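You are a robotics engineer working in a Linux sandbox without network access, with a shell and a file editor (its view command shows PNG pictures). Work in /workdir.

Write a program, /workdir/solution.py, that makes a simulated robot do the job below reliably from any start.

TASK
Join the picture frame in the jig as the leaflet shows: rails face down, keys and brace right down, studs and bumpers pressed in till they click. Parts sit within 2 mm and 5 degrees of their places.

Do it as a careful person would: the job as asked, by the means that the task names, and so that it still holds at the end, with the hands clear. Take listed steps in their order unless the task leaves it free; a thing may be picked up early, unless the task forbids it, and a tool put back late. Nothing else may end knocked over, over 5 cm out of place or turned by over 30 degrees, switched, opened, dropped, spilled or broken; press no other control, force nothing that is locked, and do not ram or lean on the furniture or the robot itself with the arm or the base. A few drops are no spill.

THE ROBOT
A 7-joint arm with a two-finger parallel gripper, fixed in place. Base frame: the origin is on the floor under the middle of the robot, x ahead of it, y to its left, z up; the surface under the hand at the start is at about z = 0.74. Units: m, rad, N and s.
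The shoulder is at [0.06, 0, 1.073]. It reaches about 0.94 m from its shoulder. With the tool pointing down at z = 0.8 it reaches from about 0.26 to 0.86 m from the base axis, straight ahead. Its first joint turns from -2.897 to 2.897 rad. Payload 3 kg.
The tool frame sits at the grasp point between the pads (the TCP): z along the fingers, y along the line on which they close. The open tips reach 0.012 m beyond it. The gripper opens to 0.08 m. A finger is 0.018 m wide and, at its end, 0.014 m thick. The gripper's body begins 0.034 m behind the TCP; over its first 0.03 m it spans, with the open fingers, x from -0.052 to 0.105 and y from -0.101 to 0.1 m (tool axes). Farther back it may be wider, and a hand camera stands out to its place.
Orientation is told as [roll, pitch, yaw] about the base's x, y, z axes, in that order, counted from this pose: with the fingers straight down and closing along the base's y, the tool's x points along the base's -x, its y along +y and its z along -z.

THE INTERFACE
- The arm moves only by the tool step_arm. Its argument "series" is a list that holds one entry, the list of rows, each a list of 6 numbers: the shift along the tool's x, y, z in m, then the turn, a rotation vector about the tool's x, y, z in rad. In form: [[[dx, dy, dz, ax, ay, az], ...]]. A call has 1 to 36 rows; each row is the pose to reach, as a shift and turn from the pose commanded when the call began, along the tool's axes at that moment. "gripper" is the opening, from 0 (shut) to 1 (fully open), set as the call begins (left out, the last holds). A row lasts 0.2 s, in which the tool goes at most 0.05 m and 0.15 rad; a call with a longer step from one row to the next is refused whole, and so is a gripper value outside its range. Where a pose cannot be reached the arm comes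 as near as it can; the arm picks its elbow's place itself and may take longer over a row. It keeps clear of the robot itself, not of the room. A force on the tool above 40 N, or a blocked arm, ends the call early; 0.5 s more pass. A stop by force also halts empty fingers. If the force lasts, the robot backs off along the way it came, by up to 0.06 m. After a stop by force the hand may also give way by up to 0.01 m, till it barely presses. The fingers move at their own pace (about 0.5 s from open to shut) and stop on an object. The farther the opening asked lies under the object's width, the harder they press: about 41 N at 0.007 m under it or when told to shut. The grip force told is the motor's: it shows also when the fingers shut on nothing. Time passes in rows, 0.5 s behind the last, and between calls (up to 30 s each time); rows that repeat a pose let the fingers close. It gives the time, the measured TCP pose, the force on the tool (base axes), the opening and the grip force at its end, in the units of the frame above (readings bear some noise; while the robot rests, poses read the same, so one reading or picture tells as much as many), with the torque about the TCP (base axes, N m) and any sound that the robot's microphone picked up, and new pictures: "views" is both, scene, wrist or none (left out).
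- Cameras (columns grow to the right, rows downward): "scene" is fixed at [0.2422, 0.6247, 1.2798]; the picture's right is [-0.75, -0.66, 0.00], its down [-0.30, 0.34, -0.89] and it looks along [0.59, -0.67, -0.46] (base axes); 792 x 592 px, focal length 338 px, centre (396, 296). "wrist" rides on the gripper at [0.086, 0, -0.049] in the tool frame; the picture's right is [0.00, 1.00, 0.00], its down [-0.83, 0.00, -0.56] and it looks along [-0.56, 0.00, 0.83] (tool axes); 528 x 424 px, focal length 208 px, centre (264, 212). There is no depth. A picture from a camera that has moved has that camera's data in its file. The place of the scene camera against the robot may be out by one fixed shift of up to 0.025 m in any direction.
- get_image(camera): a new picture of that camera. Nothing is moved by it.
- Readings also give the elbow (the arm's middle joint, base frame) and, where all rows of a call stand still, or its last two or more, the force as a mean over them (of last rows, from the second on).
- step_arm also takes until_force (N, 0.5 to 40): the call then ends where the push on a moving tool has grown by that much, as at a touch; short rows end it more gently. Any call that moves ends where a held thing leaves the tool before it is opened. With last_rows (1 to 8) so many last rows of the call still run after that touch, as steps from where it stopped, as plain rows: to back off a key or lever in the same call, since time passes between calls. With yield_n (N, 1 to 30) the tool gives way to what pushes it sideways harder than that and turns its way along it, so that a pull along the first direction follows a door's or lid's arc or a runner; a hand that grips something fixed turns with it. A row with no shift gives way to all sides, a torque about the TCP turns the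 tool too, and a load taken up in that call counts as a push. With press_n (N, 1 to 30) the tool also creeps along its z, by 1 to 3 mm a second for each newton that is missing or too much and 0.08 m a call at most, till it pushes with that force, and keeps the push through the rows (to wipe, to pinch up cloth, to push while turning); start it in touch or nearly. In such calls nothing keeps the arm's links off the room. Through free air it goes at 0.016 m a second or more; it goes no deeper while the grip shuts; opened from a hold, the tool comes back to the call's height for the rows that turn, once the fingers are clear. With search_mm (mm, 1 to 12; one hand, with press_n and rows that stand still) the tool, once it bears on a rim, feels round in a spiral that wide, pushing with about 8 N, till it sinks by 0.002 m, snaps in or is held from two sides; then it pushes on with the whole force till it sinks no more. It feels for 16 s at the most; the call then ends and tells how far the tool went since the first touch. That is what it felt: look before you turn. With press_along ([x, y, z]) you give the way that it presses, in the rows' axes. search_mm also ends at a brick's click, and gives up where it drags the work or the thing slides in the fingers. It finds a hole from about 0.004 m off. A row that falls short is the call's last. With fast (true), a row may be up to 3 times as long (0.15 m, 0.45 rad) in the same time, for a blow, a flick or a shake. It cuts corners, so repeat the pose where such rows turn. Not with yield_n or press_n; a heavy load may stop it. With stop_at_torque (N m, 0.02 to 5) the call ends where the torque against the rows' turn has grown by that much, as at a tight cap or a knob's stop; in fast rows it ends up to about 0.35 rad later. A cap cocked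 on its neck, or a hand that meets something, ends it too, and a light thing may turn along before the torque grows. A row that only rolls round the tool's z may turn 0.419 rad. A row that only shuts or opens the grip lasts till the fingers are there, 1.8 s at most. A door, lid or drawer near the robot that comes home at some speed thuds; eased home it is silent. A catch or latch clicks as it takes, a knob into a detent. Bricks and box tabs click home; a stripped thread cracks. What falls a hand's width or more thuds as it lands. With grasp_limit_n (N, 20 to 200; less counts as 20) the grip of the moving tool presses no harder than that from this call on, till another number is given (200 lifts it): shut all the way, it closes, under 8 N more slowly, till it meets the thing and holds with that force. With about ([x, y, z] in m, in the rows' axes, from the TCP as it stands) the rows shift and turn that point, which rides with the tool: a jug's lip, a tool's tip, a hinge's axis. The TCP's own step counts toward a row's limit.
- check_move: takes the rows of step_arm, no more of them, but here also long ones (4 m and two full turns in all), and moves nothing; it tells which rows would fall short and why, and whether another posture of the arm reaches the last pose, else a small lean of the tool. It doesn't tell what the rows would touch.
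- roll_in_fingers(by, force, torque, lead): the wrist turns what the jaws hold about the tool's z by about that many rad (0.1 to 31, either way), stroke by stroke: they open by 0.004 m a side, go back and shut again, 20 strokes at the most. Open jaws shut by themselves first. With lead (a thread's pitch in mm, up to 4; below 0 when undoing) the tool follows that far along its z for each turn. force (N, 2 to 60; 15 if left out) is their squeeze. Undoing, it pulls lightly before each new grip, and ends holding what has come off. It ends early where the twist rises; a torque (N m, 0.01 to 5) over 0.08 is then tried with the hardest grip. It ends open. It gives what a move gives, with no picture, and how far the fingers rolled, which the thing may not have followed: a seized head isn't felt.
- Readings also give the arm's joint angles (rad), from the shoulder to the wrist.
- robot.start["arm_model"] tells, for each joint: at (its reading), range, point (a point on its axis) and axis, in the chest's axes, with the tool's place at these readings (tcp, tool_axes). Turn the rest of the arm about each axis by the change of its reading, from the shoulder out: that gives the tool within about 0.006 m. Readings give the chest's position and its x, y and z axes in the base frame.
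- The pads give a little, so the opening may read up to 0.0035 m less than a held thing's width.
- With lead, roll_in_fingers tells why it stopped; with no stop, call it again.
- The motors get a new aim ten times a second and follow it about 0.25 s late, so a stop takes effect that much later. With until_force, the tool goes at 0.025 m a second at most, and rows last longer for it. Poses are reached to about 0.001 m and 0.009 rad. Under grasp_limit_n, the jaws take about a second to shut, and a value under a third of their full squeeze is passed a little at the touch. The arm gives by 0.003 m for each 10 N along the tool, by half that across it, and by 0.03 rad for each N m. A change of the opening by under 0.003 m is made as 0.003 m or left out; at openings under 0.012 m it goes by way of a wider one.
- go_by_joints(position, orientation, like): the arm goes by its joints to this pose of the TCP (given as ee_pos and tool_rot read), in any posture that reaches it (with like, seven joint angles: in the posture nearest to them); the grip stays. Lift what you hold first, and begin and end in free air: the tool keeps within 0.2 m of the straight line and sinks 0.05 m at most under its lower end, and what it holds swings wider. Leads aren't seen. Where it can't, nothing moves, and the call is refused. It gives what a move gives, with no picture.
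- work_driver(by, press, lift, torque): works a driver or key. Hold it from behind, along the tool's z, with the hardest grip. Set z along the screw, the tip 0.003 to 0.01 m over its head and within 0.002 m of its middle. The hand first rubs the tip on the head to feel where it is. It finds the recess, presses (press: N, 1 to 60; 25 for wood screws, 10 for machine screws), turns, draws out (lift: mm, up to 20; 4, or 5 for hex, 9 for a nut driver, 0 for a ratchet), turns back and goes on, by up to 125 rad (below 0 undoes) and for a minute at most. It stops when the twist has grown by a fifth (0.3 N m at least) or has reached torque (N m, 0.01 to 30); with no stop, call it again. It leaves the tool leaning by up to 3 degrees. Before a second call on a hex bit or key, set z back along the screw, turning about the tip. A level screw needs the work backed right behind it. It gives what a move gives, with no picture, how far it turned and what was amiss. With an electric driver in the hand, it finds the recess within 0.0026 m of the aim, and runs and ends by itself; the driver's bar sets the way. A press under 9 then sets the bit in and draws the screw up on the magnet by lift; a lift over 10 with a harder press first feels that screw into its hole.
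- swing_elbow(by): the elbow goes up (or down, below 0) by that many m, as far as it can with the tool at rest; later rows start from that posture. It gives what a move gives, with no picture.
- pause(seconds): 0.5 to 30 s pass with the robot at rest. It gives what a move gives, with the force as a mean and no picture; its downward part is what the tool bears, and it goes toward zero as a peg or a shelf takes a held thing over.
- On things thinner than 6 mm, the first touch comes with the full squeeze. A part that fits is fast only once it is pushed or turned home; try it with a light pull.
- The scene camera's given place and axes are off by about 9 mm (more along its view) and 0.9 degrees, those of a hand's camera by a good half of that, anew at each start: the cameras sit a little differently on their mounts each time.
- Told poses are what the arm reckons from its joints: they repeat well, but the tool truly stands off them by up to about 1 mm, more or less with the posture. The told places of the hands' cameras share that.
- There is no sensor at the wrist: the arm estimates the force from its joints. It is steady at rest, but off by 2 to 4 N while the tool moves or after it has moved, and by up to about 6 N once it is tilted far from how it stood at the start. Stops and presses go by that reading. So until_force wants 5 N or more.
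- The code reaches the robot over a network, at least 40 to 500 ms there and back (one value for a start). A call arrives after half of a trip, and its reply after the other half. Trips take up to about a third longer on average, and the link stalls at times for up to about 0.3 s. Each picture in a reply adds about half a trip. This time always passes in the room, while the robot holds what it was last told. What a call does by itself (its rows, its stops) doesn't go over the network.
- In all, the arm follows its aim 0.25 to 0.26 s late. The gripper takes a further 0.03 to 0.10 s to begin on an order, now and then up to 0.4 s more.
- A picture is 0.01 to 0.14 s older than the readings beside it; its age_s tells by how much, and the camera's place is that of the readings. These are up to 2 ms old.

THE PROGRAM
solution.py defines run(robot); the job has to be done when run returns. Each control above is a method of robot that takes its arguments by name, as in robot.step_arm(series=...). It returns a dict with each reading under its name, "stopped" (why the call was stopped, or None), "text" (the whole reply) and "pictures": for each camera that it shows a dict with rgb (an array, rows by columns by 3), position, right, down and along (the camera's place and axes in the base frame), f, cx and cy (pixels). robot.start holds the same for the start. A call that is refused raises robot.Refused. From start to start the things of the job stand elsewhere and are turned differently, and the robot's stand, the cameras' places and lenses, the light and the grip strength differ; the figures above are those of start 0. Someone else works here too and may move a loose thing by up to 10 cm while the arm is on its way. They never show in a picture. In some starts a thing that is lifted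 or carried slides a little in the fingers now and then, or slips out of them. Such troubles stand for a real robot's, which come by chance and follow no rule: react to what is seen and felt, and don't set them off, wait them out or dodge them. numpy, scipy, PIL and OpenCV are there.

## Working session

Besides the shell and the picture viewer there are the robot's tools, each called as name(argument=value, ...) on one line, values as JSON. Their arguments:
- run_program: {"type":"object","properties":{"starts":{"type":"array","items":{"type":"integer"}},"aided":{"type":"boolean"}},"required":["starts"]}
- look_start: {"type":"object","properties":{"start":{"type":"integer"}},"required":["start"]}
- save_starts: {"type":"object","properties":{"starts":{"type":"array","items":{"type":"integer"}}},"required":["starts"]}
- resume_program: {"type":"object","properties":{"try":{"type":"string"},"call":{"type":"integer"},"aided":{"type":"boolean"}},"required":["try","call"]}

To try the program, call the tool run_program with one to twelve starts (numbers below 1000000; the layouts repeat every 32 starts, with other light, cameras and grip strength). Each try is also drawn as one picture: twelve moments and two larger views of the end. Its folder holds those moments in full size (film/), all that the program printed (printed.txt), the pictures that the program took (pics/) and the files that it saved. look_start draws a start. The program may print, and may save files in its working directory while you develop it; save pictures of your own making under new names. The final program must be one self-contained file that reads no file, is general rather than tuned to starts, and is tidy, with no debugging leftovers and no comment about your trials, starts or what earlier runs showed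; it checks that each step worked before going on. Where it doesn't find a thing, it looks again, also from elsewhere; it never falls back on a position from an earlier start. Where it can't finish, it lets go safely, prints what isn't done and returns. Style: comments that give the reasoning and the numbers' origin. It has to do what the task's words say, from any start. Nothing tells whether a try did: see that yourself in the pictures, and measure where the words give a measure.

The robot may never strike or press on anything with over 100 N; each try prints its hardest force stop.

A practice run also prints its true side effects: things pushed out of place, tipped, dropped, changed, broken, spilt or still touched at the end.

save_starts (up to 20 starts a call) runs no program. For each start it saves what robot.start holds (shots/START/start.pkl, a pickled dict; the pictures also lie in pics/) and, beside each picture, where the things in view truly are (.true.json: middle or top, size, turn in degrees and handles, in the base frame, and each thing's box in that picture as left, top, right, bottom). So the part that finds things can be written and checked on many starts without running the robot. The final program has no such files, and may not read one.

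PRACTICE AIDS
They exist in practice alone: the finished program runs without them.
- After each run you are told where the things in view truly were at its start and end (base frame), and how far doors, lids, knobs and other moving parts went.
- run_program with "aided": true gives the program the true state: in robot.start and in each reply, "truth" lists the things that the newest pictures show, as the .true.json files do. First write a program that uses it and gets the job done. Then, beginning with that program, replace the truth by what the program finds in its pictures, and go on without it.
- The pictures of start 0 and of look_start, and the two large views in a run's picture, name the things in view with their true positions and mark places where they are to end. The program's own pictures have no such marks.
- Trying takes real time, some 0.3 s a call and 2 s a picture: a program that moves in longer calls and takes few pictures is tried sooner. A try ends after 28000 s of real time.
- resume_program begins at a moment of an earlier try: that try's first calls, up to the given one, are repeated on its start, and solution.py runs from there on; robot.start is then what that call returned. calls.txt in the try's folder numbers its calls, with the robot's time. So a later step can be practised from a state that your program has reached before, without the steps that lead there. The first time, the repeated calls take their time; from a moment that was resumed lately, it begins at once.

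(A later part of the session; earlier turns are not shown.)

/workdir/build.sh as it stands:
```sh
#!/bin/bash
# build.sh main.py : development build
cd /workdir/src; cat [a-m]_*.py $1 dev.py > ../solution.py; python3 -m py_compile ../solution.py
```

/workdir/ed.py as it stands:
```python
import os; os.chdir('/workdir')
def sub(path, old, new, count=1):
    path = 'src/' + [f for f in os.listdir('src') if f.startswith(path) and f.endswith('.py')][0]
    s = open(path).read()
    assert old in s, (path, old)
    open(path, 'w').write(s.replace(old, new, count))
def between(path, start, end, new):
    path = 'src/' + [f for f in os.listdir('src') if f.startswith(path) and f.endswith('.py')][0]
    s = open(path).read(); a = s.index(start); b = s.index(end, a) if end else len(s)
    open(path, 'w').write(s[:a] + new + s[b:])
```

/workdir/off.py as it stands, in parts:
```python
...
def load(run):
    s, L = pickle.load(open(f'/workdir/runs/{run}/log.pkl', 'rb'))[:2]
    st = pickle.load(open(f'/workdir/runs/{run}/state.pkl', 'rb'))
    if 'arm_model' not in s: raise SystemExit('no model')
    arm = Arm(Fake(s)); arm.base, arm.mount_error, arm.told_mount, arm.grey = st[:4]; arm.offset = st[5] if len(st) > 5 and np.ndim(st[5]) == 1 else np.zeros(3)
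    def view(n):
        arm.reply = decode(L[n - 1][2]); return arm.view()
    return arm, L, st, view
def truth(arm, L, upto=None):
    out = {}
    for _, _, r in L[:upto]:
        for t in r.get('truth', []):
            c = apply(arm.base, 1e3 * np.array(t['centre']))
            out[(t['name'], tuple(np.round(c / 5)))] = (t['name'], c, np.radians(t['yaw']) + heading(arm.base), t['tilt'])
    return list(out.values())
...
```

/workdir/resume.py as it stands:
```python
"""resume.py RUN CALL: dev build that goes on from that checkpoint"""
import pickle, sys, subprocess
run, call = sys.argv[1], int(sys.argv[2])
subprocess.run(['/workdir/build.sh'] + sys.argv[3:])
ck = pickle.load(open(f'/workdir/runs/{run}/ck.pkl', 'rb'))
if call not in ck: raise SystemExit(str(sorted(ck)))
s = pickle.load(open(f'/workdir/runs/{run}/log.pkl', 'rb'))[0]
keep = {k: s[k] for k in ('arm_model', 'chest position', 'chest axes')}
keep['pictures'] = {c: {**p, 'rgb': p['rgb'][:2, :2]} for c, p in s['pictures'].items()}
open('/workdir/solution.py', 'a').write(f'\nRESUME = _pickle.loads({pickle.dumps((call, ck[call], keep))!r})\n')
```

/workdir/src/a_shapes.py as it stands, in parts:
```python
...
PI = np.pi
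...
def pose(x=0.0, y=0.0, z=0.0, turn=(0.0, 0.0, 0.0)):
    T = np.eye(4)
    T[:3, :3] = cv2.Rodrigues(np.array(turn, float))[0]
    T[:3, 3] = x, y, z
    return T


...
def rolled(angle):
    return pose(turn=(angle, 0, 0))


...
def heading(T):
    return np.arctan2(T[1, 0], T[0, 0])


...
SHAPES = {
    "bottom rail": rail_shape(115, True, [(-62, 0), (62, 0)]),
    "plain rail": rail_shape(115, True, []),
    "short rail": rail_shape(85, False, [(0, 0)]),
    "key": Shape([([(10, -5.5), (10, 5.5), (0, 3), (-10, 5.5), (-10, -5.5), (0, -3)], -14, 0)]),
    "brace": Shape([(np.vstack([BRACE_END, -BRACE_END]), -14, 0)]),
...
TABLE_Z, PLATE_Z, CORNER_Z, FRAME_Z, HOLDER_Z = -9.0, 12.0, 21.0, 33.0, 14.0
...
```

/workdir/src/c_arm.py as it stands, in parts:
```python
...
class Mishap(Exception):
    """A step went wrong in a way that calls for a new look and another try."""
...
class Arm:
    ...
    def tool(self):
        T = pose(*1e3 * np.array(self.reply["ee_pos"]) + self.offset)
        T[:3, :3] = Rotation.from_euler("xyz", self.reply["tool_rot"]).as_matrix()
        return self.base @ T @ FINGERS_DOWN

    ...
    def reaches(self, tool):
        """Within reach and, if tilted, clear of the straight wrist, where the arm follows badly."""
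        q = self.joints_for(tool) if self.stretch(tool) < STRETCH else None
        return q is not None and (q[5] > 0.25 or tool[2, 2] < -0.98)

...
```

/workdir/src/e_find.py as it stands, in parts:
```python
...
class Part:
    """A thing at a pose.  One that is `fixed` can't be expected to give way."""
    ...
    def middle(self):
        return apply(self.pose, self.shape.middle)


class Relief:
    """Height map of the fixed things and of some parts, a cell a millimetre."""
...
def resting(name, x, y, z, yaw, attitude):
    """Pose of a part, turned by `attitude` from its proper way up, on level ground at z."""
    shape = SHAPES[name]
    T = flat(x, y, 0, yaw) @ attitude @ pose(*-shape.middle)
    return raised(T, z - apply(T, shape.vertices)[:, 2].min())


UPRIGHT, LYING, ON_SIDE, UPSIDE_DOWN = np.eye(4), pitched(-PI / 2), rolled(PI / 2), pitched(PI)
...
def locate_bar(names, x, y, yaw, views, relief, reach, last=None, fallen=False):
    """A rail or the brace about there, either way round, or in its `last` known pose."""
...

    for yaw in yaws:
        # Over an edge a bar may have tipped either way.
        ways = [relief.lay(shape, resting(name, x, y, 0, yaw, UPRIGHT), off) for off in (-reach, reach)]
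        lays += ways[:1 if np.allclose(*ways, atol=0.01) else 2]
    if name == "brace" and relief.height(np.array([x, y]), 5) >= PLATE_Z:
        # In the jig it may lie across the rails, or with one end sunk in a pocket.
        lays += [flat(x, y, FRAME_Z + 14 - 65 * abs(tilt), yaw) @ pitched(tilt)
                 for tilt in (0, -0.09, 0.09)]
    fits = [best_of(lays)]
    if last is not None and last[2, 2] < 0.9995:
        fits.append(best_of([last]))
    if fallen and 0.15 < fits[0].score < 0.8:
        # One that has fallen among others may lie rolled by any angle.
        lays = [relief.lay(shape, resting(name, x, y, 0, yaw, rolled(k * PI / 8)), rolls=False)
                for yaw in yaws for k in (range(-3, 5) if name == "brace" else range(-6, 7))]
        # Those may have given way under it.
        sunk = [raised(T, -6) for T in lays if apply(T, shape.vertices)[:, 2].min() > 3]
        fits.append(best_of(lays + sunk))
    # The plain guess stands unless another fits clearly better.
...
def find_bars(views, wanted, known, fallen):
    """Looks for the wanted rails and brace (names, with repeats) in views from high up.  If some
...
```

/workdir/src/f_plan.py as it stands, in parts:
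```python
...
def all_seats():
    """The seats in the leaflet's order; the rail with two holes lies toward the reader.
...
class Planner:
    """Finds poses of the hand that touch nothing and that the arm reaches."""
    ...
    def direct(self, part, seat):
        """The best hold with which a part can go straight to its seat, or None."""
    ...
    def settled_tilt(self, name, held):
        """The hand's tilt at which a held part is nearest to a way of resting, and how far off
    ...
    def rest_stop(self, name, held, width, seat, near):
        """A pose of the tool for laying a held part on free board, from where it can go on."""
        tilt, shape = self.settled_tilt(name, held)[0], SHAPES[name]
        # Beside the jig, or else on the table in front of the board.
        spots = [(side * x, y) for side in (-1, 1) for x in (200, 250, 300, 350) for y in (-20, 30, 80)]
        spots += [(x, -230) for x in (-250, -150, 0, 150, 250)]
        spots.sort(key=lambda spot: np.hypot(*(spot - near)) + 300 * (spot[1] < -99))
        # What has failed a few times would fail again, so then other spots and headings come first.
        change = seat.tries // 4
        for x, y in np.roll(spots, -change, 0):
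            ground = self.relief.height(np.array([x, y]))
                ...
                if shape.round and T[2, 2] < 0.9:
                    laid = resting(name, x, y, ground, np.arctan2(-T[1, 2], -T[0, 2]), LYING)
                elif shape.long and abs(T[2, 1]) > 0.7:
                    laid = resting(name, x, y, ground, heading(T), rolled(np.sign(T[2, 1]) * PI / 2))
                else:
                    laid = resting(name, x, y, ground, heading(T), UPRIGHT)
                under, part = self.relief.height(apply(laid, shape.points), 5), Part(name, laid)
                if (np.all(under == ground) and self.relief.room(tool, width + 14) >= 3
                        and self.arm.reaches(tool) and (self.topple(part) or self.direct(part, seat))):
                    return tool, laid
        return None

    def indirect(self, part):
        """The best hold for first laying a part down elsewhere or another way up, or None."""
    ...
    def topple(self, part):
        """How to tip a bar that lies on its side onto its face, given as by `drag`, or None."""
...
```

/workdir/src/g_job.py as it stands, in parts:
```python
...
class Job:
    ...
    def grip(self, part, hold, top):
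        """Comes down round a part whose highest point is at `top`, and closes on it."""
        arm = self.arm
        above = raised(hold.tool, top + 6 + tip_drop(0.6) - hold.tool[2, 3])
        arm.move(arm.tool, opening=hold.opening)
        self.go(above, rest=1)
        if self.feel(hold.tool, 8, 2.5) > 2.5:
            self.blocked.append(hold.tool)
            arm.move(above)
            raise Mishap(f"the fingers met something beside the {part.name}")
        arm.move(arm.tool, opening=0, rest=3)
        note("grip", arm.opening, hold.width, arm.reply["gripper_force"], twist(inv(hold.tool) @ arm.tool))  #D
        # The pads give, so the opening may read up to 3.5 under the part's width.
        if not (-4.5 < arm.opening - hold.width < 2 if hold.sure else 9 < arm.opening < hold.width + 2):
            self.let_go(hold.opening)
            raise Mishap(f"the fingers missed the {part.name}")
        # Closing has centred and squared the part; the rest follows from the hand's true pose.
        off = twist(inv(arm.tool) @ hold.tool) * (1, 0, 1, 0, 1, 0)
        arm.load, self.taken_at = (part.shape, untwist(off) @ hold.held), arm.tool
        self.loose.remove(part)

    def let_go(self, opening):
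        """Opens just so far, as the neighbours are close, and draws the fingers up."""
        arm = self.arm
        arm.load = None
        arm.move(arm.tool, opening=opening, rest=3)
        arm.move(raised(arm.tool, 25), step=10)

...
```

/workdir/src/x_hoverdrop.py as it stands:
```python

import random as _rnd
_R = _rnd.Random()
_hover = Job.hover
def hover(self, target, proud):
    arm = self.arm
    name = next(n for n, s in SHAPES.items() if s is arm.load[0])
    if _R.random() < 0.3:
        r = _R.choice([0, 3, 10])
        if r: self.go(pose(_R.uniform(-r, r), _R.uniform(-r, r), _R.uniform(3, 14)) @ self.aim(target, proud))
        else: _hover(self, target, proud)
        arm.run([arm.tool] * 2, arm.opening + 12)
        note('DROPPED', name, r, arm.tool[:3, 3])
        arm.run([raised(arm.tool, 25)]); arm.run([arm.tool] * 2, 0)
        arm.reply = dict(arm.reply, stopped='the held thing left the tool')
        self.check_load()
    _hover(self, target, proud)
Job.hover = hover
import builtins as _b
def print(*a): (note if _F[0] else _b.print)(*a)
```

```bash
cd /workdir && python3 - <<'EOF'
from ed import *
sub('f', '''        """A pose of the tool for laying a held part on free board, from where it can go on."""
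        tilt, shape = self.settled_tilt(name, held)[0], SHAPES[name]''', '''        """A pose of the tool for laying a held part on free board, and the part's pose then.  If
        it can be, that is one from which it can go straight on."""
        tilt, shape, second_best = self.settled_tilt(name, held)[0], SHAPES[name], None''')
sub('f', '''                        and self.arm.reaches(tool) and (self.topple(part) or self.direct(part, seat))):
                    return tool, laid
        return None
''', '''                        and self.arm.reaches(tool)):
                    if self.topple(part) or self.direct(part, seat):
                        return tool, laid
                    second_best = second_best or (tool, laid)
        return second_best
''')
sub('e', '''                 for tilt in (0, -0.09, 0.09)]
''', '''                 for tilt in (0, -0.09, 0.09)]
        # On its side it hangs between them by its ends, which are 4 narrower a side.
        lays.append(resting(name, x, y, FRAME_Z - 4, yaw, ON_SIDE))
''')
sub('g', '''            self.let_go(hold.opening)
            raise Mishap(f"the fingers missed the {part.name}")''', '''            self.let_go(hold.opening)
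            # It doesn't lie as it seemed to, so it has to be found afresh.
            self.loose.remove(part)
            self.lost_at = part.middle
            raise Mishap(f"the fingers missed the {part.name}")''')
EOF
./build.sh; grep -n '"brace"' -A2 src/a_shapes.py | head; cat > t_side.py <<'EOF'
exec(open('off.py').read())
arm, L, st, view = load('051_start202')
ck = pickle.load(open('runs/051_start202/ck.pkl','rb'))
d = pickle.loads(ck[204]); vars(arm).update(d['arm'])
def note(*a): pass
seats=all_seats()
things=[Part('jig', d['jig'], fixed=True)]+[Part(s.name,T,fixed=True) for s,T in zip(seats,d['seats']) if T is not None]
b=find_bars([view(205),view(206)],['brace'],things,True)[0]; print(b.middle.round(1), b.pose[2,2].round(2), b.score)
rel=Relief([t for t in things if t.shape.long])
vs=[]
for n,reach in ((209,8),(210,3)):
    vs.append(view(n))
    b=locate_bar(['brace'],*b.middle[:2],heading(b.pose),vs,rel,reach,b.pose); print(n,b.middle.round(1), b.pose[2,2].round(2), b.score)
print([(n,c.round(1),t) for n,c,_,t in truth(arm,L[208:210]) if 'brace' in n])
EOF
python3 t_side.py
```

```text
192:    "brace": Shape([(np.vstack([BRACE_END, -BRACE_END]), -14, 0)]),
193-    "stud": Shape([(circle(7.8), -7.8, 0), (circle(4.4), -13.3, -7.8), (circle(7.8), -16, -13.3),
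194-                   (circle(2.8, 12), -24.6, -16)]),
[-5.6 -9.1 30.5] -0.11 0.6368764963355797
209 [-4.5 -0.6 40.3] -0.0 0.5794947578596087
210 [-3.7 -1.  40.1] -0.0 0.5292762437222013
[('pine brace', array([ 0.5, -1.2, 35.5]), 43)]
```

```bash
cd /workdir && python3 - <<'EOF'
from ed import *
sub('e', '''        # On its side it hangs between them by its ends, which are 4 narrower a side.
        lays.append(resting(name, x, y, FRAME_Z - 4, yaw, ON_SIDE))
''', '''        # Rolled over, it hangs by its narrow ends, and its belly lies that much under the rails' tops.
        lays += [resting(name, x, y, FRAME_Z - sunk, yaw, rolled(roll))
                 for roll, sunk in ((PI / 2, 4), (PI / 4, 10), (-PI / 4, 10))]
''')
EOF
./build.sh; cat >> t_side.py <<'EOF'
pl=Planner(arm,things); seat=seats[8]
print('direct',pl.direct(b,seat),'topple',pl.topple(b)); h=pl.indirect(b); print(h and (h.width,h.sure,h.opening,h.tool[:3,3]))
EOF
python3 t_side.py; grep -n "def picks" -A50 src/f_plan.py; grep -n "^def grips\|^def holds" -A50 src/f_plan.py
```

```text
[-5.6 -9.1 30.5] -0.11 0.6368764963355797
209 [-0.1 -0.9 37.3] 0.73 0.8849766437020923
210 [ 0.2 -1.  36.8] 0.73 0.8687956938238401
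[('pine brace', array([ 0.5, -1.2, 35.5]), 43)]
direct None topple None
(np.float64(22.0), False, np.float64(36.0), array([ 2.23263649, -0.99760492, 46.61015873]))
170:    def picks(self, part):
171-        """The holds for which there is room, the best first."""
172-        relief, found = Relief(self.others + [part]), []
173-        ground = min(self.relief.height(part.middle), part.middle[2] - 5)
174-        for hold in bar_holds(part) if part.shape.long else small_holds(part, ground):
175-            if (self.arm.stretch(hold.tool) > STRETCH or self.has_failed(hold.tool)
176-                    or not self.relief.room(hold.tool, hold.width + 1)):
177-                continue
178-            # The opening that keeps the fingers farthest from both the part and its neighbours.
179-            room, play = max((relief.room(hold.tool, hold.width + 2 * p), p) for p in (2, 3, 4.5, 7))
180-            if room:
181-                hold.opening = hold.width + 2 * play
182-                hold.cost += 4 / room + self.strain(hold.tool)
183-                found.append(hold)
184-        return sorted(found, key=lambda hold: hold.cost)
185-
186-    def delivery(self, name, held, width, target):
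187-        """The best (cost, symmetry) for bringing a held part to a target, or None."""
188-        options = []
189-        for symmetry in symmetries(name):
190-            tool = target @ symmetry @ inv(held)
191-            # Tilted by 60 degrees at most, with both fingers level.
192-            if tool[2, 2] < -0.48 and abs(tool[2, 1]) < 0.15:
193-                room = self.relief.room(tool, width + 6)
194-                if room:
195-                    # Tilted toward the robot or sideways, the wrist stays well bent.
196-                    bearing = self.arm.bearing(tool[:3, 3])
197-                    outward = tool[:2, 2] @ (np.cos(bearing), np.sin(bearing))
198-                    cost = 2 / room + self.strain(tool) + 3 * max(outward, 0) + 2 * (1 + tool[2, 2])
199-                    options.append((cost, tool, symmetry))
200-        for cost, tool, symmetry in sorted(options, key=lambda option: option[0]):
201-            if self.arm.reaches(tool):
202-                return cost, symmetry
203-        return None
204-
205-    def direct(self, part, seat):
206-        """The best hold with which a part can go straight to its seat, or None."""
207-        best, least = None, np.inf
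208-        for hold in self.picks(part):
209-            if hold.cost > least:
210-                break
211-            way = hold.sure and self.delivery(part.name, hold.held, hold.width, seat.entry)
212-            if way and hold.cost + way[0] < least and self.arm.reaches(hold.tool):
213-                best, least = hold, hold.cost + way[0]
214-        return best
215-
216-    def settled_tilt(self, name, held):
217-        """The hand's tilt at which a held part is nearest to a way of resting, and how far off
218-        that is: flat, or for studs and bumpers lying or on their pins."""
219-        def off(tilt):
220-            along, _, upright = np.clip((hand(0, 0, 0, 0, tilt) @ held)[2, :3], -1, 1)
```

```bash
cd /workdir && python3 resume.py 051_start209 212
```

```text
(no output)
```

resume_program(try="051_start209", call=212, aided=true)

```text
start 209: the program ran to its end; ended at 851 s after 134 calls; force stops 0; side effects: none; picture: runs/052_start209/film.png
truly, at the start (base frame, m): bottom rail middle [0.18, 0.846, 0.759], turned 45.0 degrees; plain rail middle [0.233, 0.793, 0.759], turned 45.0 degrees; short rail middle [0.314, 0.768, 0.759], turned 45.0 degrees; short rail middle [0.636, 0.46, 0.759], turned 45.0 degrees; dovetail key middle [0.654, 0.209, 0.768], turned -45.0 degrees; dovetail key middle [0.689, 0.244, 0.768], turned -45.0 degrees; dovetail key middle [0.725, 0.279, 0.768], turned -45.0 degrees; dovetail key middle [0.76, 0.315, 0.768], turned -45.0 degrees; pine brace middle [0.732, 0.424, 0.756], turned -57.0 degrees; hanging stud middle [0.516, 0.306, 0.757], turned -111.0 degrees; rubber bumper middle [0.195, 0.636, 0.759], turned 16.0 degrees; hanging stud middle [0.596, 0.318, 0.757], turned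 -21.0 degrees; rubber bumper middle [0.231, 0.601, 0.759], turned 144.0 degrees
truly, at the end (base frame, m): bottom rail middle [0.4, 0.5, 0.771], turned -45.0 degrees; plain rail middle [0.498, 0.597, 0.771], turned 135.0 degrees; short rail middle [0.379, 0.619, 0.771], turned -135.0 degrees; short rail middle [0.519, 0.478, 0.771], turned 45.0 degrees; dovetail key middle [0.33, 0.57, 0.775], turned -90.0 degrees; dovetail key middle [0.47, 0.429, 0.775], turned 0.0 degrees; dovetail key middle [0.429, 0.667, 0.775], turned 0.0 degrees; dovetail key middle [0.568, 0.527, 0.775], turned -92.0 degrees; pine brace middle [0.449, 0.548, 0.775], turned -45.0 degrees; hanging stud middle [0.377, 0.62, 0.786], turned 158.0 degrees; rubber bumper middle [0.442, 0.454, 0.784], turned 120.0 degrees; hanging stud middle [0.521, 0.476, 0.786], turned -39.0 degrees; rubber bumper middle [0.355, 0.542, 0.784], turned 128.0 degrees; corner jig middle [0.449, 0.548, 0.759], turned -45.0 degrees; green work board middle [0.463, 0.562, 0.751], turned -45.0 degrees; joining leaflet middle [0.654, 0.753, 0.873], turned -45.0 degrees
```

```bash
cd /workdir && python3 resume.py 051_start202 204
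```

```text
(no output)
```

resume_program(try="051_start202", call=204, aided=true)

```text
start 202: the program ran to its end; ended at 777 s after 179 calls; force stops 0; side effects: none; picture: runs/053_start202/film.png
truly, at the start (base frame, m): bottom rail middle [0.675, 0.321, 0.759], turned 0.0 degrees; plain rail middle [0.675, 0.246, 0.759], turned 0.0 degrees; short rail middle [0.715, 0.171, 0.759], turned 0.0 degrees; short rail middle [0.725, -0.274, 0.759], turned 0.0 degrees; dovetail key middle [0.56, -0.465, 0.768], turned -90.0 degrees; dovetail key middle [0.61, -0.465, 0.768], turned -90.0 degrees; dovetail key middle [0.66, -0.465, 0.768], turned -90.0 degrees; dovetail key middle [0.71, -0.465, 0.768], turned -90.0 degrees; pine brace middle [0.763, -0.414, 0.756], turned -179.0 degrees; hanging stud middle [0.519, -0.321, 0.757], turned 48.0 degrees; rubber bumper middle [0.565, 0.185, 0.764], turned -90.0 degrees; hanging stud middle [0.569, -0.391, 0.757], turned -101.0 degrees; rubber bumper middle [0.485, 0.153, 0.75], turned 135.0 degrees
truly, at the end (base frame, m): bottom rail middle [0.586, -0.08, 0.771], turned -90.0 degrees; plain rail middle [0.724, -0.08, 0.771], turned 90.0 degrees; short rail middle [0.655, 0.019, 0.771], turned -180.0 degrees; short rail middle [0.655, -0.179, 0.771], turned 0.0 degrees; dovetail key middle [0.586, 0.019, 0.775], turned -134.0 degrees; dovetail key middle [0.586, -0.18, 0.775], turned -45.0 degrees; dovetail key middle [0.724, 0.019, 0.775], turned -46.0 degrees; dovetail key middle [0.724, -0.179, 0.775], turned 45.0 degrees; pine brace middle [0.655, -0.08, 0.775], turned -90.0 degrees; hanging stud middle [0.655, 0.022, 0.786], turned 51.0 degrees; rubber bumper middle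 [0.584, -0.142, 0.784], turned -120.0 degrees; hanging stud middle [0.655, -0.182, 0.786], turned -75.0 degrees; rubber bumper middle [0.583, -0.018, 0.784], turned 119.0 degrees; corner jig middle [0.655, -0.08, 0.759], turned -90.0 degrees; green work board middle [0.675, -0.08, 0.751], turned -90.0 degrees; joining leaflet middle [0.948, -0.078, 0.873], turned -89.0 degrees
Trying again: the brace is not where it was.
```

```bash
cd /workdir && rm -rf src_bak_v4a && cp -r src src_bak_v4a && cat src/x_drop.py | head -40 && ./build.sh x_hoverdrop.py
```

```text
import random as _rnd
_R = _rnd.Random()
DROP = {'bottom rail': 0.15, 'plain rail': 0.15, 'short rail': 0.3, 'key': 0.3, 'brace': 0.5, 'stud': 0.25, 'bumper': 0.3}
UPTO = 13
_arm_run = Arm.run
def _dr(self, poses, opening=None, look=False, **options):
    name = self.load and next(n for n, s in SHAPES.items() if s is self.load[0])
    if name and len(poses) > 4 and apart(poses[0], poses[-1]) > 30 and not options and _R.random() < DROP.get(name, 0):
        k = _R.randrange(1 if name != 'short rail' else len(poses) // 3, len(poses) - 2)
        _arm_run(self, poses[:k])
        if self.stopped: return
        _arm_run(self, poses[k:k + 1], self.opening + 12)
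        note('DROPPED', name, self.tool[:3, 3], np.degrees(yaw_of(self.tool)))
        _arm_run(self, [raised(self.tool, 25)]); _arm_run(self, [self.tool] * 2, 0)
        self.reply = dict(self.reply, stopped='the held thing left the tool')
        T = raised(self.tool, -25) @ self.load[1]
        return
    _arm_run(self, poses, opening, look, **options)
Arm.run = _dr
_seats = all_seats
def all_seats(): return _seats()[:UPTO]
_find = Job.find
def _f(self, seat):
    lost = self.lost_at is not None
    try: return _find(self, seat)
    finally:
        if lost:
            for t in self.arm.reply.get('truth', []):
                if t.get('tilt') and any(w in t['name'] for w in ('rail', 'brace')): note('TRUTH', t['name'], apply(self.arm.base, 1e3 * np.array(t['centre'])), 'tilt', t['tilt'])
Job.find = _f
TRIES = 14

import builtins as _b
def print(*a): (note if _F[0] else _b.print)(*a)
```

run_program(starts=[211,212,213,214,215,216,217,218], aided=true)

```text
start 211: the program ran to its end; ended at 777 s after 335 calls; force stops 0; side effects: none; picture: runs/054_start211/film.png
truly, at the start (base frame, m): bottom rail middle [0.675, 0.471, 0.759], turned 0.0 degrees; plain rail middle [0.675, 0.396, 0.759], turned 0.0 degrees; short rail middle [0.715, 0.321, 0.759], turned 0.0 degrees; short rail middle [0.725, -0.124, 0.759], turned 0.0 degrees; dovetail key middle [0.56, -0.315, 0.768], turned -90.0 degrees; dovetail key middle [0.61, -0.315, 0.768], turned -90.0 degrees; dovetail key middle [0.66, -0.315, 0.768], turned -90.0 degrees; dovetail key middle [0.71, -0.315, 0.768], turned -90.0 degrees; pine brace middle [0.756, -0.213, 0.756], turned 134.0 degrees; hanging stud middle [0.529, -0.142, 0.757], turned -10.0 degrees; rubber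 bumper middle [0.506, 0.3, 0.75], turned 99.0 degrees; hanging stud middle [0.569, -0.229, 0.757], turned -148.0 degrees; rubber bumper middle [0.485, 0.253, 0.75], turned -52.0 degrees; corner jig middle [0.655, 0.07, 0.759], turned -90.0 degrees; green work board middle [0.675, 0.07, 0.751], turned -90.0 degrees
truly, at the end (base frame, m): bottom rail middle [0.587, 0.07, 0.771], turned -90.0 degrees; plain rail middle [0.725, 0.07, 0.771], turned 90.0 degrees; short rail middle [0.655, 0.169, 0.771], turned 180.0 degrees; short rail middle [0.655, -0.029, 0.771], turned 0.0 degrees; dovetail key middle [0.586, 0.169, 0.775], turned -135.0 degrees; dovetail key middle [0.587, -0.029, 0.775], turned -47.0 degrees; dovetail key middle [0.724, 0.169, 0.775], turned -45.0 degrees; dovetail key middle [0.724, -0.029, 0.775], turned -135.0 degrees; pine brace middle [0.655, 0.07, 0.775], turned 90.0 degrees; hanging stud middle [0.655, 0.172, 0.786], turned 157.0 degrees; rubber bumper middle [0.584, 0.008, 0.784], turned 69.0 degrees; hanging stud middle [0.655, -0.032, 0.786], turned -66.0 degrees; rubber bumper middle [0.584, 0.132, 0.784], turned -67.0 degrees; corner jig middle [0.655, 0.07, 0.759], turned -90.0 degrees; green work board middle [0.675, 0.07, 0.751], turned -90.0 degrees; joining leaflet middle [0.945, 0.07, 0.873], turned -90.0 degrees

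start 212: the program ran to its end; ended at 680 s after 325 calls; force stops 0; side effects: none; picture: runs/054_start212/film.png
truly, at the start (base frame, m): bottom rail middle [0.212, 0.77, 0.759], turned -159.0 degrees; plain rail middle [0.303, 0.722, 0.759], turned 45.0 degrees; short rail middle [0.384, 0.697, 0.759], turned 45.0 degrees; short rail middle [0.706, 0.39, 0.759], turned 45.0 degrees; dovetail key middle [0.725, 0.138, 0.768], turned -45.0 degrees; dovetail key middle [0.76, 0.174, 0.768], turned -45.0 degrees; dovetail key middle [0.795, 0.209, 0.768], turned -45.0 degrees; dovetail key middle [0.831, 0.244, 0.768], turned -45.0 degrees; pine brace middle [0.771, 0.326, 0.756], turned -45.0 degrees; hanging stud middle [0.498, 0.242, 0.748], turned 129.0 degrees; rubber bumper middle [0.249, 0.574, 0.759], turned 154.0 degrees; hanging stud middle [0.622, 0.194, 0.757], turned 172.0 degrees; rubber bumper middle [0.271, 0.474, 0.75], turned -108.0 degrees
truly, at the end (base frame, m): bottom rail middle [0.471, 0.429, 0.771], turned -45.0 degrees; plain rail middle [0.568, 0.527, 0.771], turned 135.0 degrees; short rail middle [0.449, 0.547, 0.771], turned -135.0 degrees; short rail middle [0.59, 0.408, 0.771], turned 45.0 degrees; dovetail key middle [0.401, 0.498, 0.775], turned -91.0 degrees; dovetail key middle [0.541, 0.359, 0.775], turned 1.0 degrees; dovetail key middle [0.498, 0.597, 0.775], turned 4.0 degrees; dovetail key middle [0.638, 0.457, 0.775], turned -89.0 degrees; pine brace middle [0.519, 0.478, 0.775], turned -45.0 degrees; hanging stud middle [0.448, 0.549, 0.786], turned 130.0 degrees; rubber bumper middle [0.513, 0.383, 0.784], turned 169.0 degrees; hanging stud middle [0.591, 0.406, 0.786], turned -38.0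 degrees; rubber bumper middle [0.425, 0.471, 0.784], turned 51.0 degrees; corner jig middle [0.52, 0.478, 0.759], turned -45.0 degrees; green work board middle [0.534, 0.492, 0.751], turned -45.0 degrees; joining leaflet middle [0.724, 0.682, 0.873], turned -45.0 degrees

start 213: the program ran to its end; ended at 990 s after 438 calls; force stops 0; side effects: none; picture: runs/054_start213/film.png
truly, at the start (base frame, m): bottom rail middle [0.629, 0.443, 0.759], turned -157.0 degrees; plain rail middle [0.625, 0.346, 0.759], turned 0.0 degrees; short rail middle [0.665, 0.271, 0.759], turned 0.0 degrees; short rail middle [0.675, -0.174, 0.759], turned 0.0 degrees; dovetail key middle [0.51, -0.365, 0.768], turned -90.0 degrees; dovetail key middle [0.56, -0.365, 0.768], turned -90.0 degrees; dovetail key middle [0.61, -0.365, 0.768], turned -90.0 degrees; dovetail key middle [0.66, -0.365, 0.768], turned -90.0 degrees; pine brace middle [0.675, -0.265, 0.756], turned -90.0 degrees; hanging stud middle [0.408, -0.239, 0.748], turned -42.0 degrees; rubber bumper middle [0.48, 0.298, 0.758], turned -84.0 degrees; hanging stud middle [0.426, -0.311, 0.748], turned -125.0 degrees; rubber bumper middle [0.432, 0.246, 0.75], turned 115.0 degrees
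truly, at the end (base frame, m): bottom rail middle [0.536, 0.02, 0.771], turned -90.0 degrees; plain rail middle [0.675, 0.02, 0.771], turned 90.0 degrees; short rail middle [0.605, 0.119, 0.771], turned 180.0 degrees; short rail middle [0.605, -0.08, 0.771], turned 0.0 degrees; dovetail key middle [0.536, 0.119, 0.775], turned -134.0 degrees; dovetail key middle [0.536, -0.079, 0.775], turned -45.0 degrees; dovetail key middle [0.674, 0.119, 0.775], turned 138.0 degrees; dovetail key middle [0.674, -0.079, 0.775], turned -136.0 degrees; pine brace middle [0.605, 0.02, 0.775], turned -90.0 degrees; hanging stud middle [0.605, 0.122, 0.786], turned 70.0 degrees; rubber bumper middle [0.534, -0.042, 0.784], turned 134.0 degrees; hanging stud middle [0.605, -0.082, 0.786], turned -99.0 degrees; rubber bumper middle [0.534, 0.082, 0.784], turned 99.0 degrees; corner jig middle [0.605, 0.02, 0.759], turned -90.0 degrees; green work board middle [0.625, 0.02, 0.751], turned -90.0 degrees; joining leaflet middle [0.895, 0.02, 0.873], turned -90.0 degrees

start 214: the program ran to its end; ended at 1112 s after 461 calls; force stops 0; side effects: none; picture: runs/054_start214/film.png
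truly, at the start (base frame, m): bottom rail middle [0.675, 0.321, 0.759], turned 0.0 degrees; plain rail middle [0.675, 0.246, 0.759], turned 0.0 degrees; short rail middle [0.715, 0.171, 0.759], turned 0.0 degrees; short rail middle [0.725, -0.274, 0.759], turned 0.0 degrees; dovetail key middle [0.66, -0.465, 0.768], turned -90.0 degrees; dovetail key middle [0.71, -0.465, 0.768], turned -90.0 degrees; pine brace middle [0.725, -0.365, 0.756], turned -90.0 degrees; hanging stud middle [0.486, -0.305, 0.748], turned -149.0 degrees; rubber bumper middle [0.538, 0.094, 0.759], turned 5.0 degrees; rubber bumper middle [0.502, 0.037, 0.75], turned -106.0 degrees
truly, at the end (base frame, m): bottom rail middle [0.586, -0.08, 0.771], turned -90.0 degrees; plain rail middle [0.725, -0.08, 0.771], turned 90.0 degrees; short rail middle [0.655, 0.019, 0.771], turned 180.0 degrees; short rail middle [0.655, -0.179, 0.771], turned 0.0 degrees; dovetail key middle [0.586, 0.019, 0.775], turned -138.0 degrees; dovetail key middle [0.586, -0.179, 0.775], turned -45.0 degrees; dovetail key middle [0.725, 0.019, 0.775], turned 135.0 degrees; dovetail key middle [0.724, -0.179, 0.775], turned 42.0 degrees; pine brace middle [0.655, -0.08, 0.775], turned -90.0 degrees; hanging stud middle [0.655, 0.021, 0.786], turned 68.0 degrees; rubber bumper middle [0.583, -0.142, 0.784], turned -26.0 degrees; hanging stud middle [0.655, -0.182, 0.786], turned 41.0 degrees; rubber bumper middle [0.584, -0.018, 0.784], turned -105.0 degrees; corner jig middle [0.655, -0.08, 0.759], turned -90.0 degrees; green work board middle [0.675, -0.08, 0.751], turned -90.0 degrees; joining leaflet middle [0.945, -0.08, 0.873], turned -90.0 degrees

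start 215: the program ran to its end; ended at 1056 s after 464 calls; force stops 2, the hardest at 46 N; side effects: none; picture: runs/054_start215/film.png
truly, at the start (base frame, m): bottom rail middle [0.652, 0.411, 0.759], turned -13.0 degrees; plain rail middle [0.649, 0.295, 0.759], turned -10.0 degrees; short rail middle [0.715, 0.221, 0.759], turned 0.0 degrees; short rail middle [0.731, -0.234, 0.759], turned -9.0 degrees; dovetail key middle [0.56, -0.415, 0.768], turned -90.0 degrees; dovetail key middle [0.61, -0.415, 0.768], turned -90.0 degrees; dovetail key middle [0.66, -0.415, 0.768], turned -90.0 degrees; dovetail key middle [0.71, -0.415, 0.768], turned -90.0 degrees; pine brace middle [0.725, -0.315, 0.756], turned -90.0 degrees; hanging stud middle [0.493, -0.251, 0.748], turned -171.0 degrees; rubber bumper middle [0.471, 0.251, 0.75], turned -25.0 degrees; hanging stud middle [0.48, -0.385, 0.748], turned 103.0 degrees; rubber bumper middle [0.528, 0.159, 0.759], turned 60.0 degrees
truly, at the end (base frame, m): bottom rail middle [0.586, -0.03, 0.771], turned -90.0 degrees; plain rail middle [0.725, -0.031, 0.771], turned 90.0 degrees; short rail middle [0.655, 0.069, 0.771], turned 180.0 degrees; short rail middle [0.655, -0.13, 0.771], turned 0.0 degrees; dovetail key middle [0.586, 0.069, 0.775], turned -135.0 degrees; dovetail key middle [0.725, 0.068, 0.775], turned 137.0 degrees; dovetail key middle [0.586, -0.129, 0.775], turned 135.0 degrees; dovetail key middle [0.725, -0.13, 0.775], turned -136.0 degrees; pine brace middle [0.655, -0.03, 0.775], turned -90.0 degrees; hanging stud middle [0.655, 0.071, 0.786], turned 124.0 degrees; rubber bumper middle [0.584, -0.092, 0.784], turned -70.0 degrees; hanging stud middle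 [0.655, -0.132, 0.786], turned -75.0 degrees; rubber bumper middle [0.584, 0.032, 0.784], turned 45.0 degrees; corner jig middle [0.655, -0.03, 0.759], turned -90.0 degrees; green work board middle [0.675, -0.03, 0.751], turned -90.0 degrees; joining leaflet middle [0.945, -0.03, 0.873], turned -90.0 degrees

start 216: the program ran to its end; ended at 743 s after 304 calls; force stops 0; side effects: none; picture: runs/054_start216/film.png
truly, at the start (base frame, m): bottom rail middle [0.658, 0.404, 0.759], turned 148.0 degrees; plain rail middle [0.675, 0.296, 0.759], turned 0.0 degrees; short rail middle [0.715, 0.221, 0.759], turned 0.0 degrees; short rail middle [0.725, -0.224, 0.759], turned 0.0 degrees; dovetail key middle [0.56, -0.415, 0.768], turned -90.0 degrees; dovetail key middle [0.61, -0.415, 0.768], turned -90.0 degrees; dovetail key middle [0.66, -0.415, 0.768], turned -90.0 degrees; dovetail key middle [0.71, -0.415, 0.768], turned -90.0 degrees; pine brace middle [0.799, -0.319, 0.756], turned -53.0 degrees; hanging stud middle [0.534, -0.266, 0.757], turned 106.0 degrees; rubber bumper middle [0.537, 0.276, 0.759], turned -165.0 degrees; hanging stud middle [0.572, -0.326, 0.757], turned -56.0 degrees; rubber bumper middle [0.572, 0.136, 0.759], turned 176.0 degrees; corner jig middle [0.655, -0.03, 0.759], turned -90.0 degrees; green work board middle [0.675, -0.03, 0.751], turned -90.0 degrees
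truly, at the end (base frame, m): bottom rail middle [0.586, -0.03, 0.771], turned -90.0 degrees; plain rail middle [0.725, -0.03, 0.771], turned 90.0 degrees; short rail middle [0.655, 0.069, 0.771], turned 180.0 degrees; short rail middle [0.655, -0.129, 0.771], turned 0.0 degrees; dovetail key middle [0.586, -0.129, 0.775], turned -43.0 degrees; dovetail key middle [0.586, 0.069, 0.775], turned -136.0 degrees; dovetail key middle [0.724, 0.069, 0.775], turned -45.0 degrees; dovetail key middle [0.724, -0.129, 0.775], turned -137.0 degrees; pine brace middle [0.655, -0.03, 0.775], turned 90.0 degrees; hanging stud middle [0.655, 0.072, 0.786], turned 69.0 degrees; rubber bumper middle [0.584, -0.092, 0.784], turned 103.0 degrees; hanging stud middle [0.655, -0.131, 0.786], turned -84.0 degrees; rubber bumper middle [0.583, 0.032, 0.784], turned 131.0 degrees; corner jig middle [0.655, -0.03, 0.759], turned -90.0 degrees; green work board middle [0.675, -0.03, 0.751], turned -90.0 degrees; joining leaflet middle [0.945, -0.03, 0.873], turned -90.0 degrees

start 217: the program ran to its end; ended at 890 s after 370 calls; force stops 0; side effects: none; picture: runs/054_start217/film.png
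truly, at the start (base frame, m): bottom rail middle [0.675, 0.371, 0.759], turned 0.0 degrees; plain rail middle [0.675, 0.296, 0.759], turned 0.0 degrees; short rail middle [0.715, 0.221, 0.759], turned 0.0 degrees; short rail middle [0.725, -0.224, 0.759], turned 0.0 degrees; dovetail key middle [0.56, -0.415, 0.768], turned -90.0 degrees; dovetail key middle [0.61, -0.415, 0.768], turned -90.0 degrees; dovetail key middle [0.66, -0.415, 0.768], turned -90.0 degrees; dovetail key middle [0.71, -0.415, 0.768], turned -90.0 degrees; pine brace middle [0.725, -0.315, 0.756], turned -90.0 degrees; hanging stud middle [0.527, -0.198, 0.757], turned 179.0 degrees; rubber bumper middle [0.511, 0.262, 0.759], turned -157.0 degrees; hanging stud middle [0.459, -0.29, 0.748], turned 114.0 degrees; rubber bumper middle [0.506, 0.111, 0.75], turned 92.0 degrees
truly, at the end (base frame, m): bottom rail middle [0.587, -0.03, 0.771], turned -90.0 degrees; plain rail middle [0.725, -0.029, 0.771], turned 90.0 degrees; short rail middle [0.656, 0.069, 0.771], turned -180.0 degrees; short rail middle [0.656, -0.129, 0.771], turned 0.0 degrees; dovetail key middle [0.587, -0.129, 0.775], turned -45.0 degrees; dovetail key middle [0.587, 0.069, 0.775], turned -134.0 degrees; dovetail key middle [0.725, 0.07, 0.775], turned -45.0 degrees; dovetail key middle [0.725, -0.129, 0.775], turned -135.0 degrees; pine brace middle [0.656, -0.03, 0.775], turned -90.0 degrees; hanging stud middle [0.656, 0.072, 0.786], turned 68.0 degrees; rubber bumper middle [0.584, -0.092, 0.784], turned 157.0 degrees; hanging stud middle [0.656, -0.132, 0.786], turned -83.0 degrees; rubber bumper middle [0.584, 0.032, 0.784], turned 167.0 degrees; corner jig middle [0.655, -0.03, 0.759], turned -90.0 degrees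; green work board middle [0.675, -0.03, 0.751], turned -90.0 degrees; joining leaflet middle [0.947, -0.054, 0.873], turned -89.0 degrees

start 218: the program ran to its end; ended at 910 s after 425 calls; force stops 0; side effects: none; picture: runs/054_start218/film.png
truly, at the start (base frame, m): bottom rail middle [0.343, 0.701, 0.759], turned -132.0 degrees; plain rail middle [0.374, 0.651, 0.759], turned 45.0 degrees; short rail middle [0.455, 0.627, 0.759], turned 45.0 degrees; short rail middle [0.777, 0.319, 0.759], turned 45.0 degrees; dovetail key middle [0.795, 0.067, 0.768], turned -45.0 degrees; dovetail key middle [0.831, 0.103, 0.768], turned -45.0 degrees; dovetail key middle [0.866, 0.138, 0.768], turned -45.0 degrees; dovetail key middle [0.901, 0.174, 0.768], turned -45.0 degrees; pine brace middle [0.841, 0.255, 0.756], turned -45.0 degrees; hanging stud middle [0.524, 0.22, 0.748], turned -18.0 degrees; rubber bumper middle [0.278, 0.522, 0.759], turned -72.0 degrees; hanging stud middle [0.66, 0.113, 0.748], turned -148.0 degrees; rubber bumper middle [0.322, 0.489, 0.759], turned 118.0 degrees
truly, at the end (base frame, m): bottom rail middle [0.542, 0.358, 0.771], turned -45.0 degrees; plain rail middle [0.639, 0.456, 0.771], turned 135.0 degrees; short rail middle [0.52, 0.476, 0.771], turned -135.0 degrees; short rail middle [0.661, 0.337, 0.771], turned 45.0 degrees; dovetail key middle [0.472, 0.428, 0.775], turned -89.0 degrees; dovetail key middle [0.612, 0.288, 0.775], turned 2.0 degrees; dovetail key middle [0.569, 0.525, 0.775], turned -1.0 degrees; dovetail key middle [0.71, 0.386, 0.775], turned -90.0 degrees; pine brace middle [0.59, 0.406, 0.775], turned 135.0 degrees; hanging stud middle [0.519, 0.478, 0.786],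 turned 40.0 degrees; rubber bumper middle [0.584, 0.312, 0.784], turned -108.0 degrees; hanging stud middle [0.663, 0.335, 0.786], turned -35.0 degrees; rubber bumper middle [0.496, 0.4, 0.784], turned 48.0 degrees; corner jig middle [0.59, 0.407, 0.759], turned -45.0 degrees; green work board middle [0.604, 0.421, 0.751], turned -45.0 degrees; joining leaflet middle [0.795, 0.612, 0.873], turned -45.0 degrees
```

```bash
cd /workdir && for s in 211 212 213 214 215 216 217 218; do echo "== $s $(grep DROPPED runs/054_start$s/notes.txt | awk '{print $3 $4}' | tr '\n' ' ') mishaps $(grep -c MISHAP runs/054_start$s/notes.txt)"; done; grep -h MISHAP runs/054_start*/notes.txt | cut -d' ' -f3- | sort | uniq -c | sort -rn; grep -B4 -A2 "40 N\|exceed\|force limit\|above" runs/054_start215/notes.txt | cut -c1-200 | head -30; grep -n "stopped in" runs/054_start215/notes.txt | grep -v "changed by" | cut -c1-220
```

```text
== 211 bumper0  mishaps 2
== 212  mishaps 0
== 213 key3 brace0  mishaps 8
== 214 key3 key3 stud3 bumper0  mishaps 13
== 215 key3 key0 stud0  mishaps 13
== 216 key0 stud0  mishaps 2
== 217 bumper3  mishaps 1
== 218 key10  mishaps 7
     20 the part slipped out of the fingers 
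     17 there is no room or reach for taking the key 
      3 the fingers missed the key 
      2 no key is to be seen 
      1 what looked like a key is a stud 
      1 the key does not sit right 
      1 the arm fell short (stopped in row 4: the force on the tool passed its limit at 46 N (the readings are from after the stop); the commanded pose is now the measured one) 
      1 the arm fell short () 
115:#34   run 14 [  0.  -71.5  42. ] -> [ -0.02 -71.59  44.72] [-0.80 -0.20 1.70] 0.00 {'until_force': 6} stopped in row 14: the force on the tool changed b []
151:#52   run 14 [ 0.  71.5 42. ] -> [ 0.73 71.61 44.78] [-0.10 -0.90 0.90] 0.00 {'until_force': 6} stopped in row 14: the force on the tool changed b []
189:#72   run 14 [-101.5    0.    42. ] -> [-101.55   -0.08   44.68] [-2.10 -0.50 1.60] 0.00 {'until_force': 6} stopped in row 14: the force on the tool changed b []
225:#90   run 14 [101.5   0.   42. ] -> [102.05  -0.29  44.82] [-0.90 -0.20 2.70] 0.00 {'until_force': 6} stopped in row 14: the force on the tool changed b []
270:#110   run 15 [-99. -69.  42.] -> [-98.62 -69.58  44.7 ] [-1.20 -0.10 1.10] 0.00 {'until_force': 6} stopped in row 15: the force on the tool changed b []
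388:#149   run 8 [200.37  30.    31.94] -> [124.3  -45.51  63.04] [-0.20 0.00 0.90] 18.90 {} stopped in row 4: the force on the tool passed its []
389:#149 MISHAP the arm fell short (stopped in row 4: the force on the tool passed its limit at 46 N (the readings are from after the stop); the commanded pose is now the measured one) 
390:#149 Trying again: the arm fell short (stopped in row 4: the force on the tool passed its limit at 46 N (the readings are from after the stop); the commanded pose is now the measured one).
437:#171   run 11 [ 98.56 -68.97  46.89] -> [ 99.48 -67.59  55.54] [-0.60 -0.60 0.80] 18.90 {'until_force': 7} stopped in row 4: the force on the tool passed its []
438:#172   run 3 [ 99.48 -67.59  55.54] -> [ 98.88 -70.29  45.04] [0.20 -1.00 0.40] 18.90 {'press_n': 8, 'search_mm': 3} stopped in row 3: it sank and bears again, or is h [('the tool went since the first touch', [-0.002
439:#172 searched -1.85 [ 0.32 -1.32] stopped in row 3: it sank and bears agai
444:#176   run 15 [ 99. -69.  42.] -> [ 99.18 -69.59  44.44] [-1.00 -1.00 1.70] 0.00 {'until_force': 6} stopped in row 15: the force on the tool changed b []
489:#196   run 15 [99. 69. 42.] -> [98.63 69.11 44.9 ] [-0.20 -0.30 1.10] 0.00 {'until_force': 6} stopped in row 15: the force on the tool changed b []
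800:#303   run 3 [-99.47  70.72  51.96] -> [-98.48  68.72  44.86] [-0.40 -0.60 2.00] 18.90 {'press_n': 8, 'search_mm': 3} stopped in row 3: it sank and bears again, or is h [('the tool went since the first touch', [-0.00
801:#303 searched -1.14 [ 0.76 -1.62] stopped in row 3: it sank and bears agai
806:#307   run 15 [-99.  69.  42.] -> [-99.08  69.02  44.86] [-1.50 -0.40 2.10] 0.00 {'until_force': 6} stopped in row 15: the force on the tool changed b []
928:#365   run 13 [-101.5    0.    58. ] -> [-101.55    0.92   61.98] [-1.10 -1.20 0.40] 0.00 {'until_force': 6} stopped in row 12: the force on the tool changed b []
1007:#401   run 13 [101.5   0.   58. ] -> [101.45   0.11  61.92] [-0.70 -0.20 2.10] 0.00 {'until_force': 6} stopped in row 12: the force on the tool changed b []
1057:#423   run 12 [-62.  -71.5  53.6] -> [-61.92 -70.92  58.  ] [-1.20 0.10 1.90] 0.00 {'until_force': 6} stopped in row 11: the force on the tool changed b []
1107:#445   run 13 [ 62.  -71.5  53.6] -> [ 61.68 -70.85  58.13] [-1.10 -0.10 1.20] 0.00 {'until_force': 6} stopped in row 13: the force on the tool changed b []
1118:#450   run 15 [-99. -69.  42.] -> [-99.02 -68.78  44.6 ] [-0.80 -0.90 1.80] 0.00 {'until_force': 6} stopped in row 15: the force on the tool changed b []
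1122:#453   run 15 [ 99. -69.  42.] -> [ 98.68 -68.59  44.54] [-1.90 -1.10 2.10] 0.00 {'until_force': 6} stopped in row 15: the force on the tool changed b []
1126:#456   run 15 [99. 69. 42.] -> [98.93 69.91 44.7 ] [-1.30 -1.20 0.70] 0.00 {'until_force': 6} stopped in row 15: the force on the tool changed b []
1130:#459   run 16 [-99.  69.  42.] -> [-99.07  69.42  44.76] [-2.70 -1.20 0.90] 0.00 {'until_force': 6} stopped in row 16: the force on the tool changed b []
```

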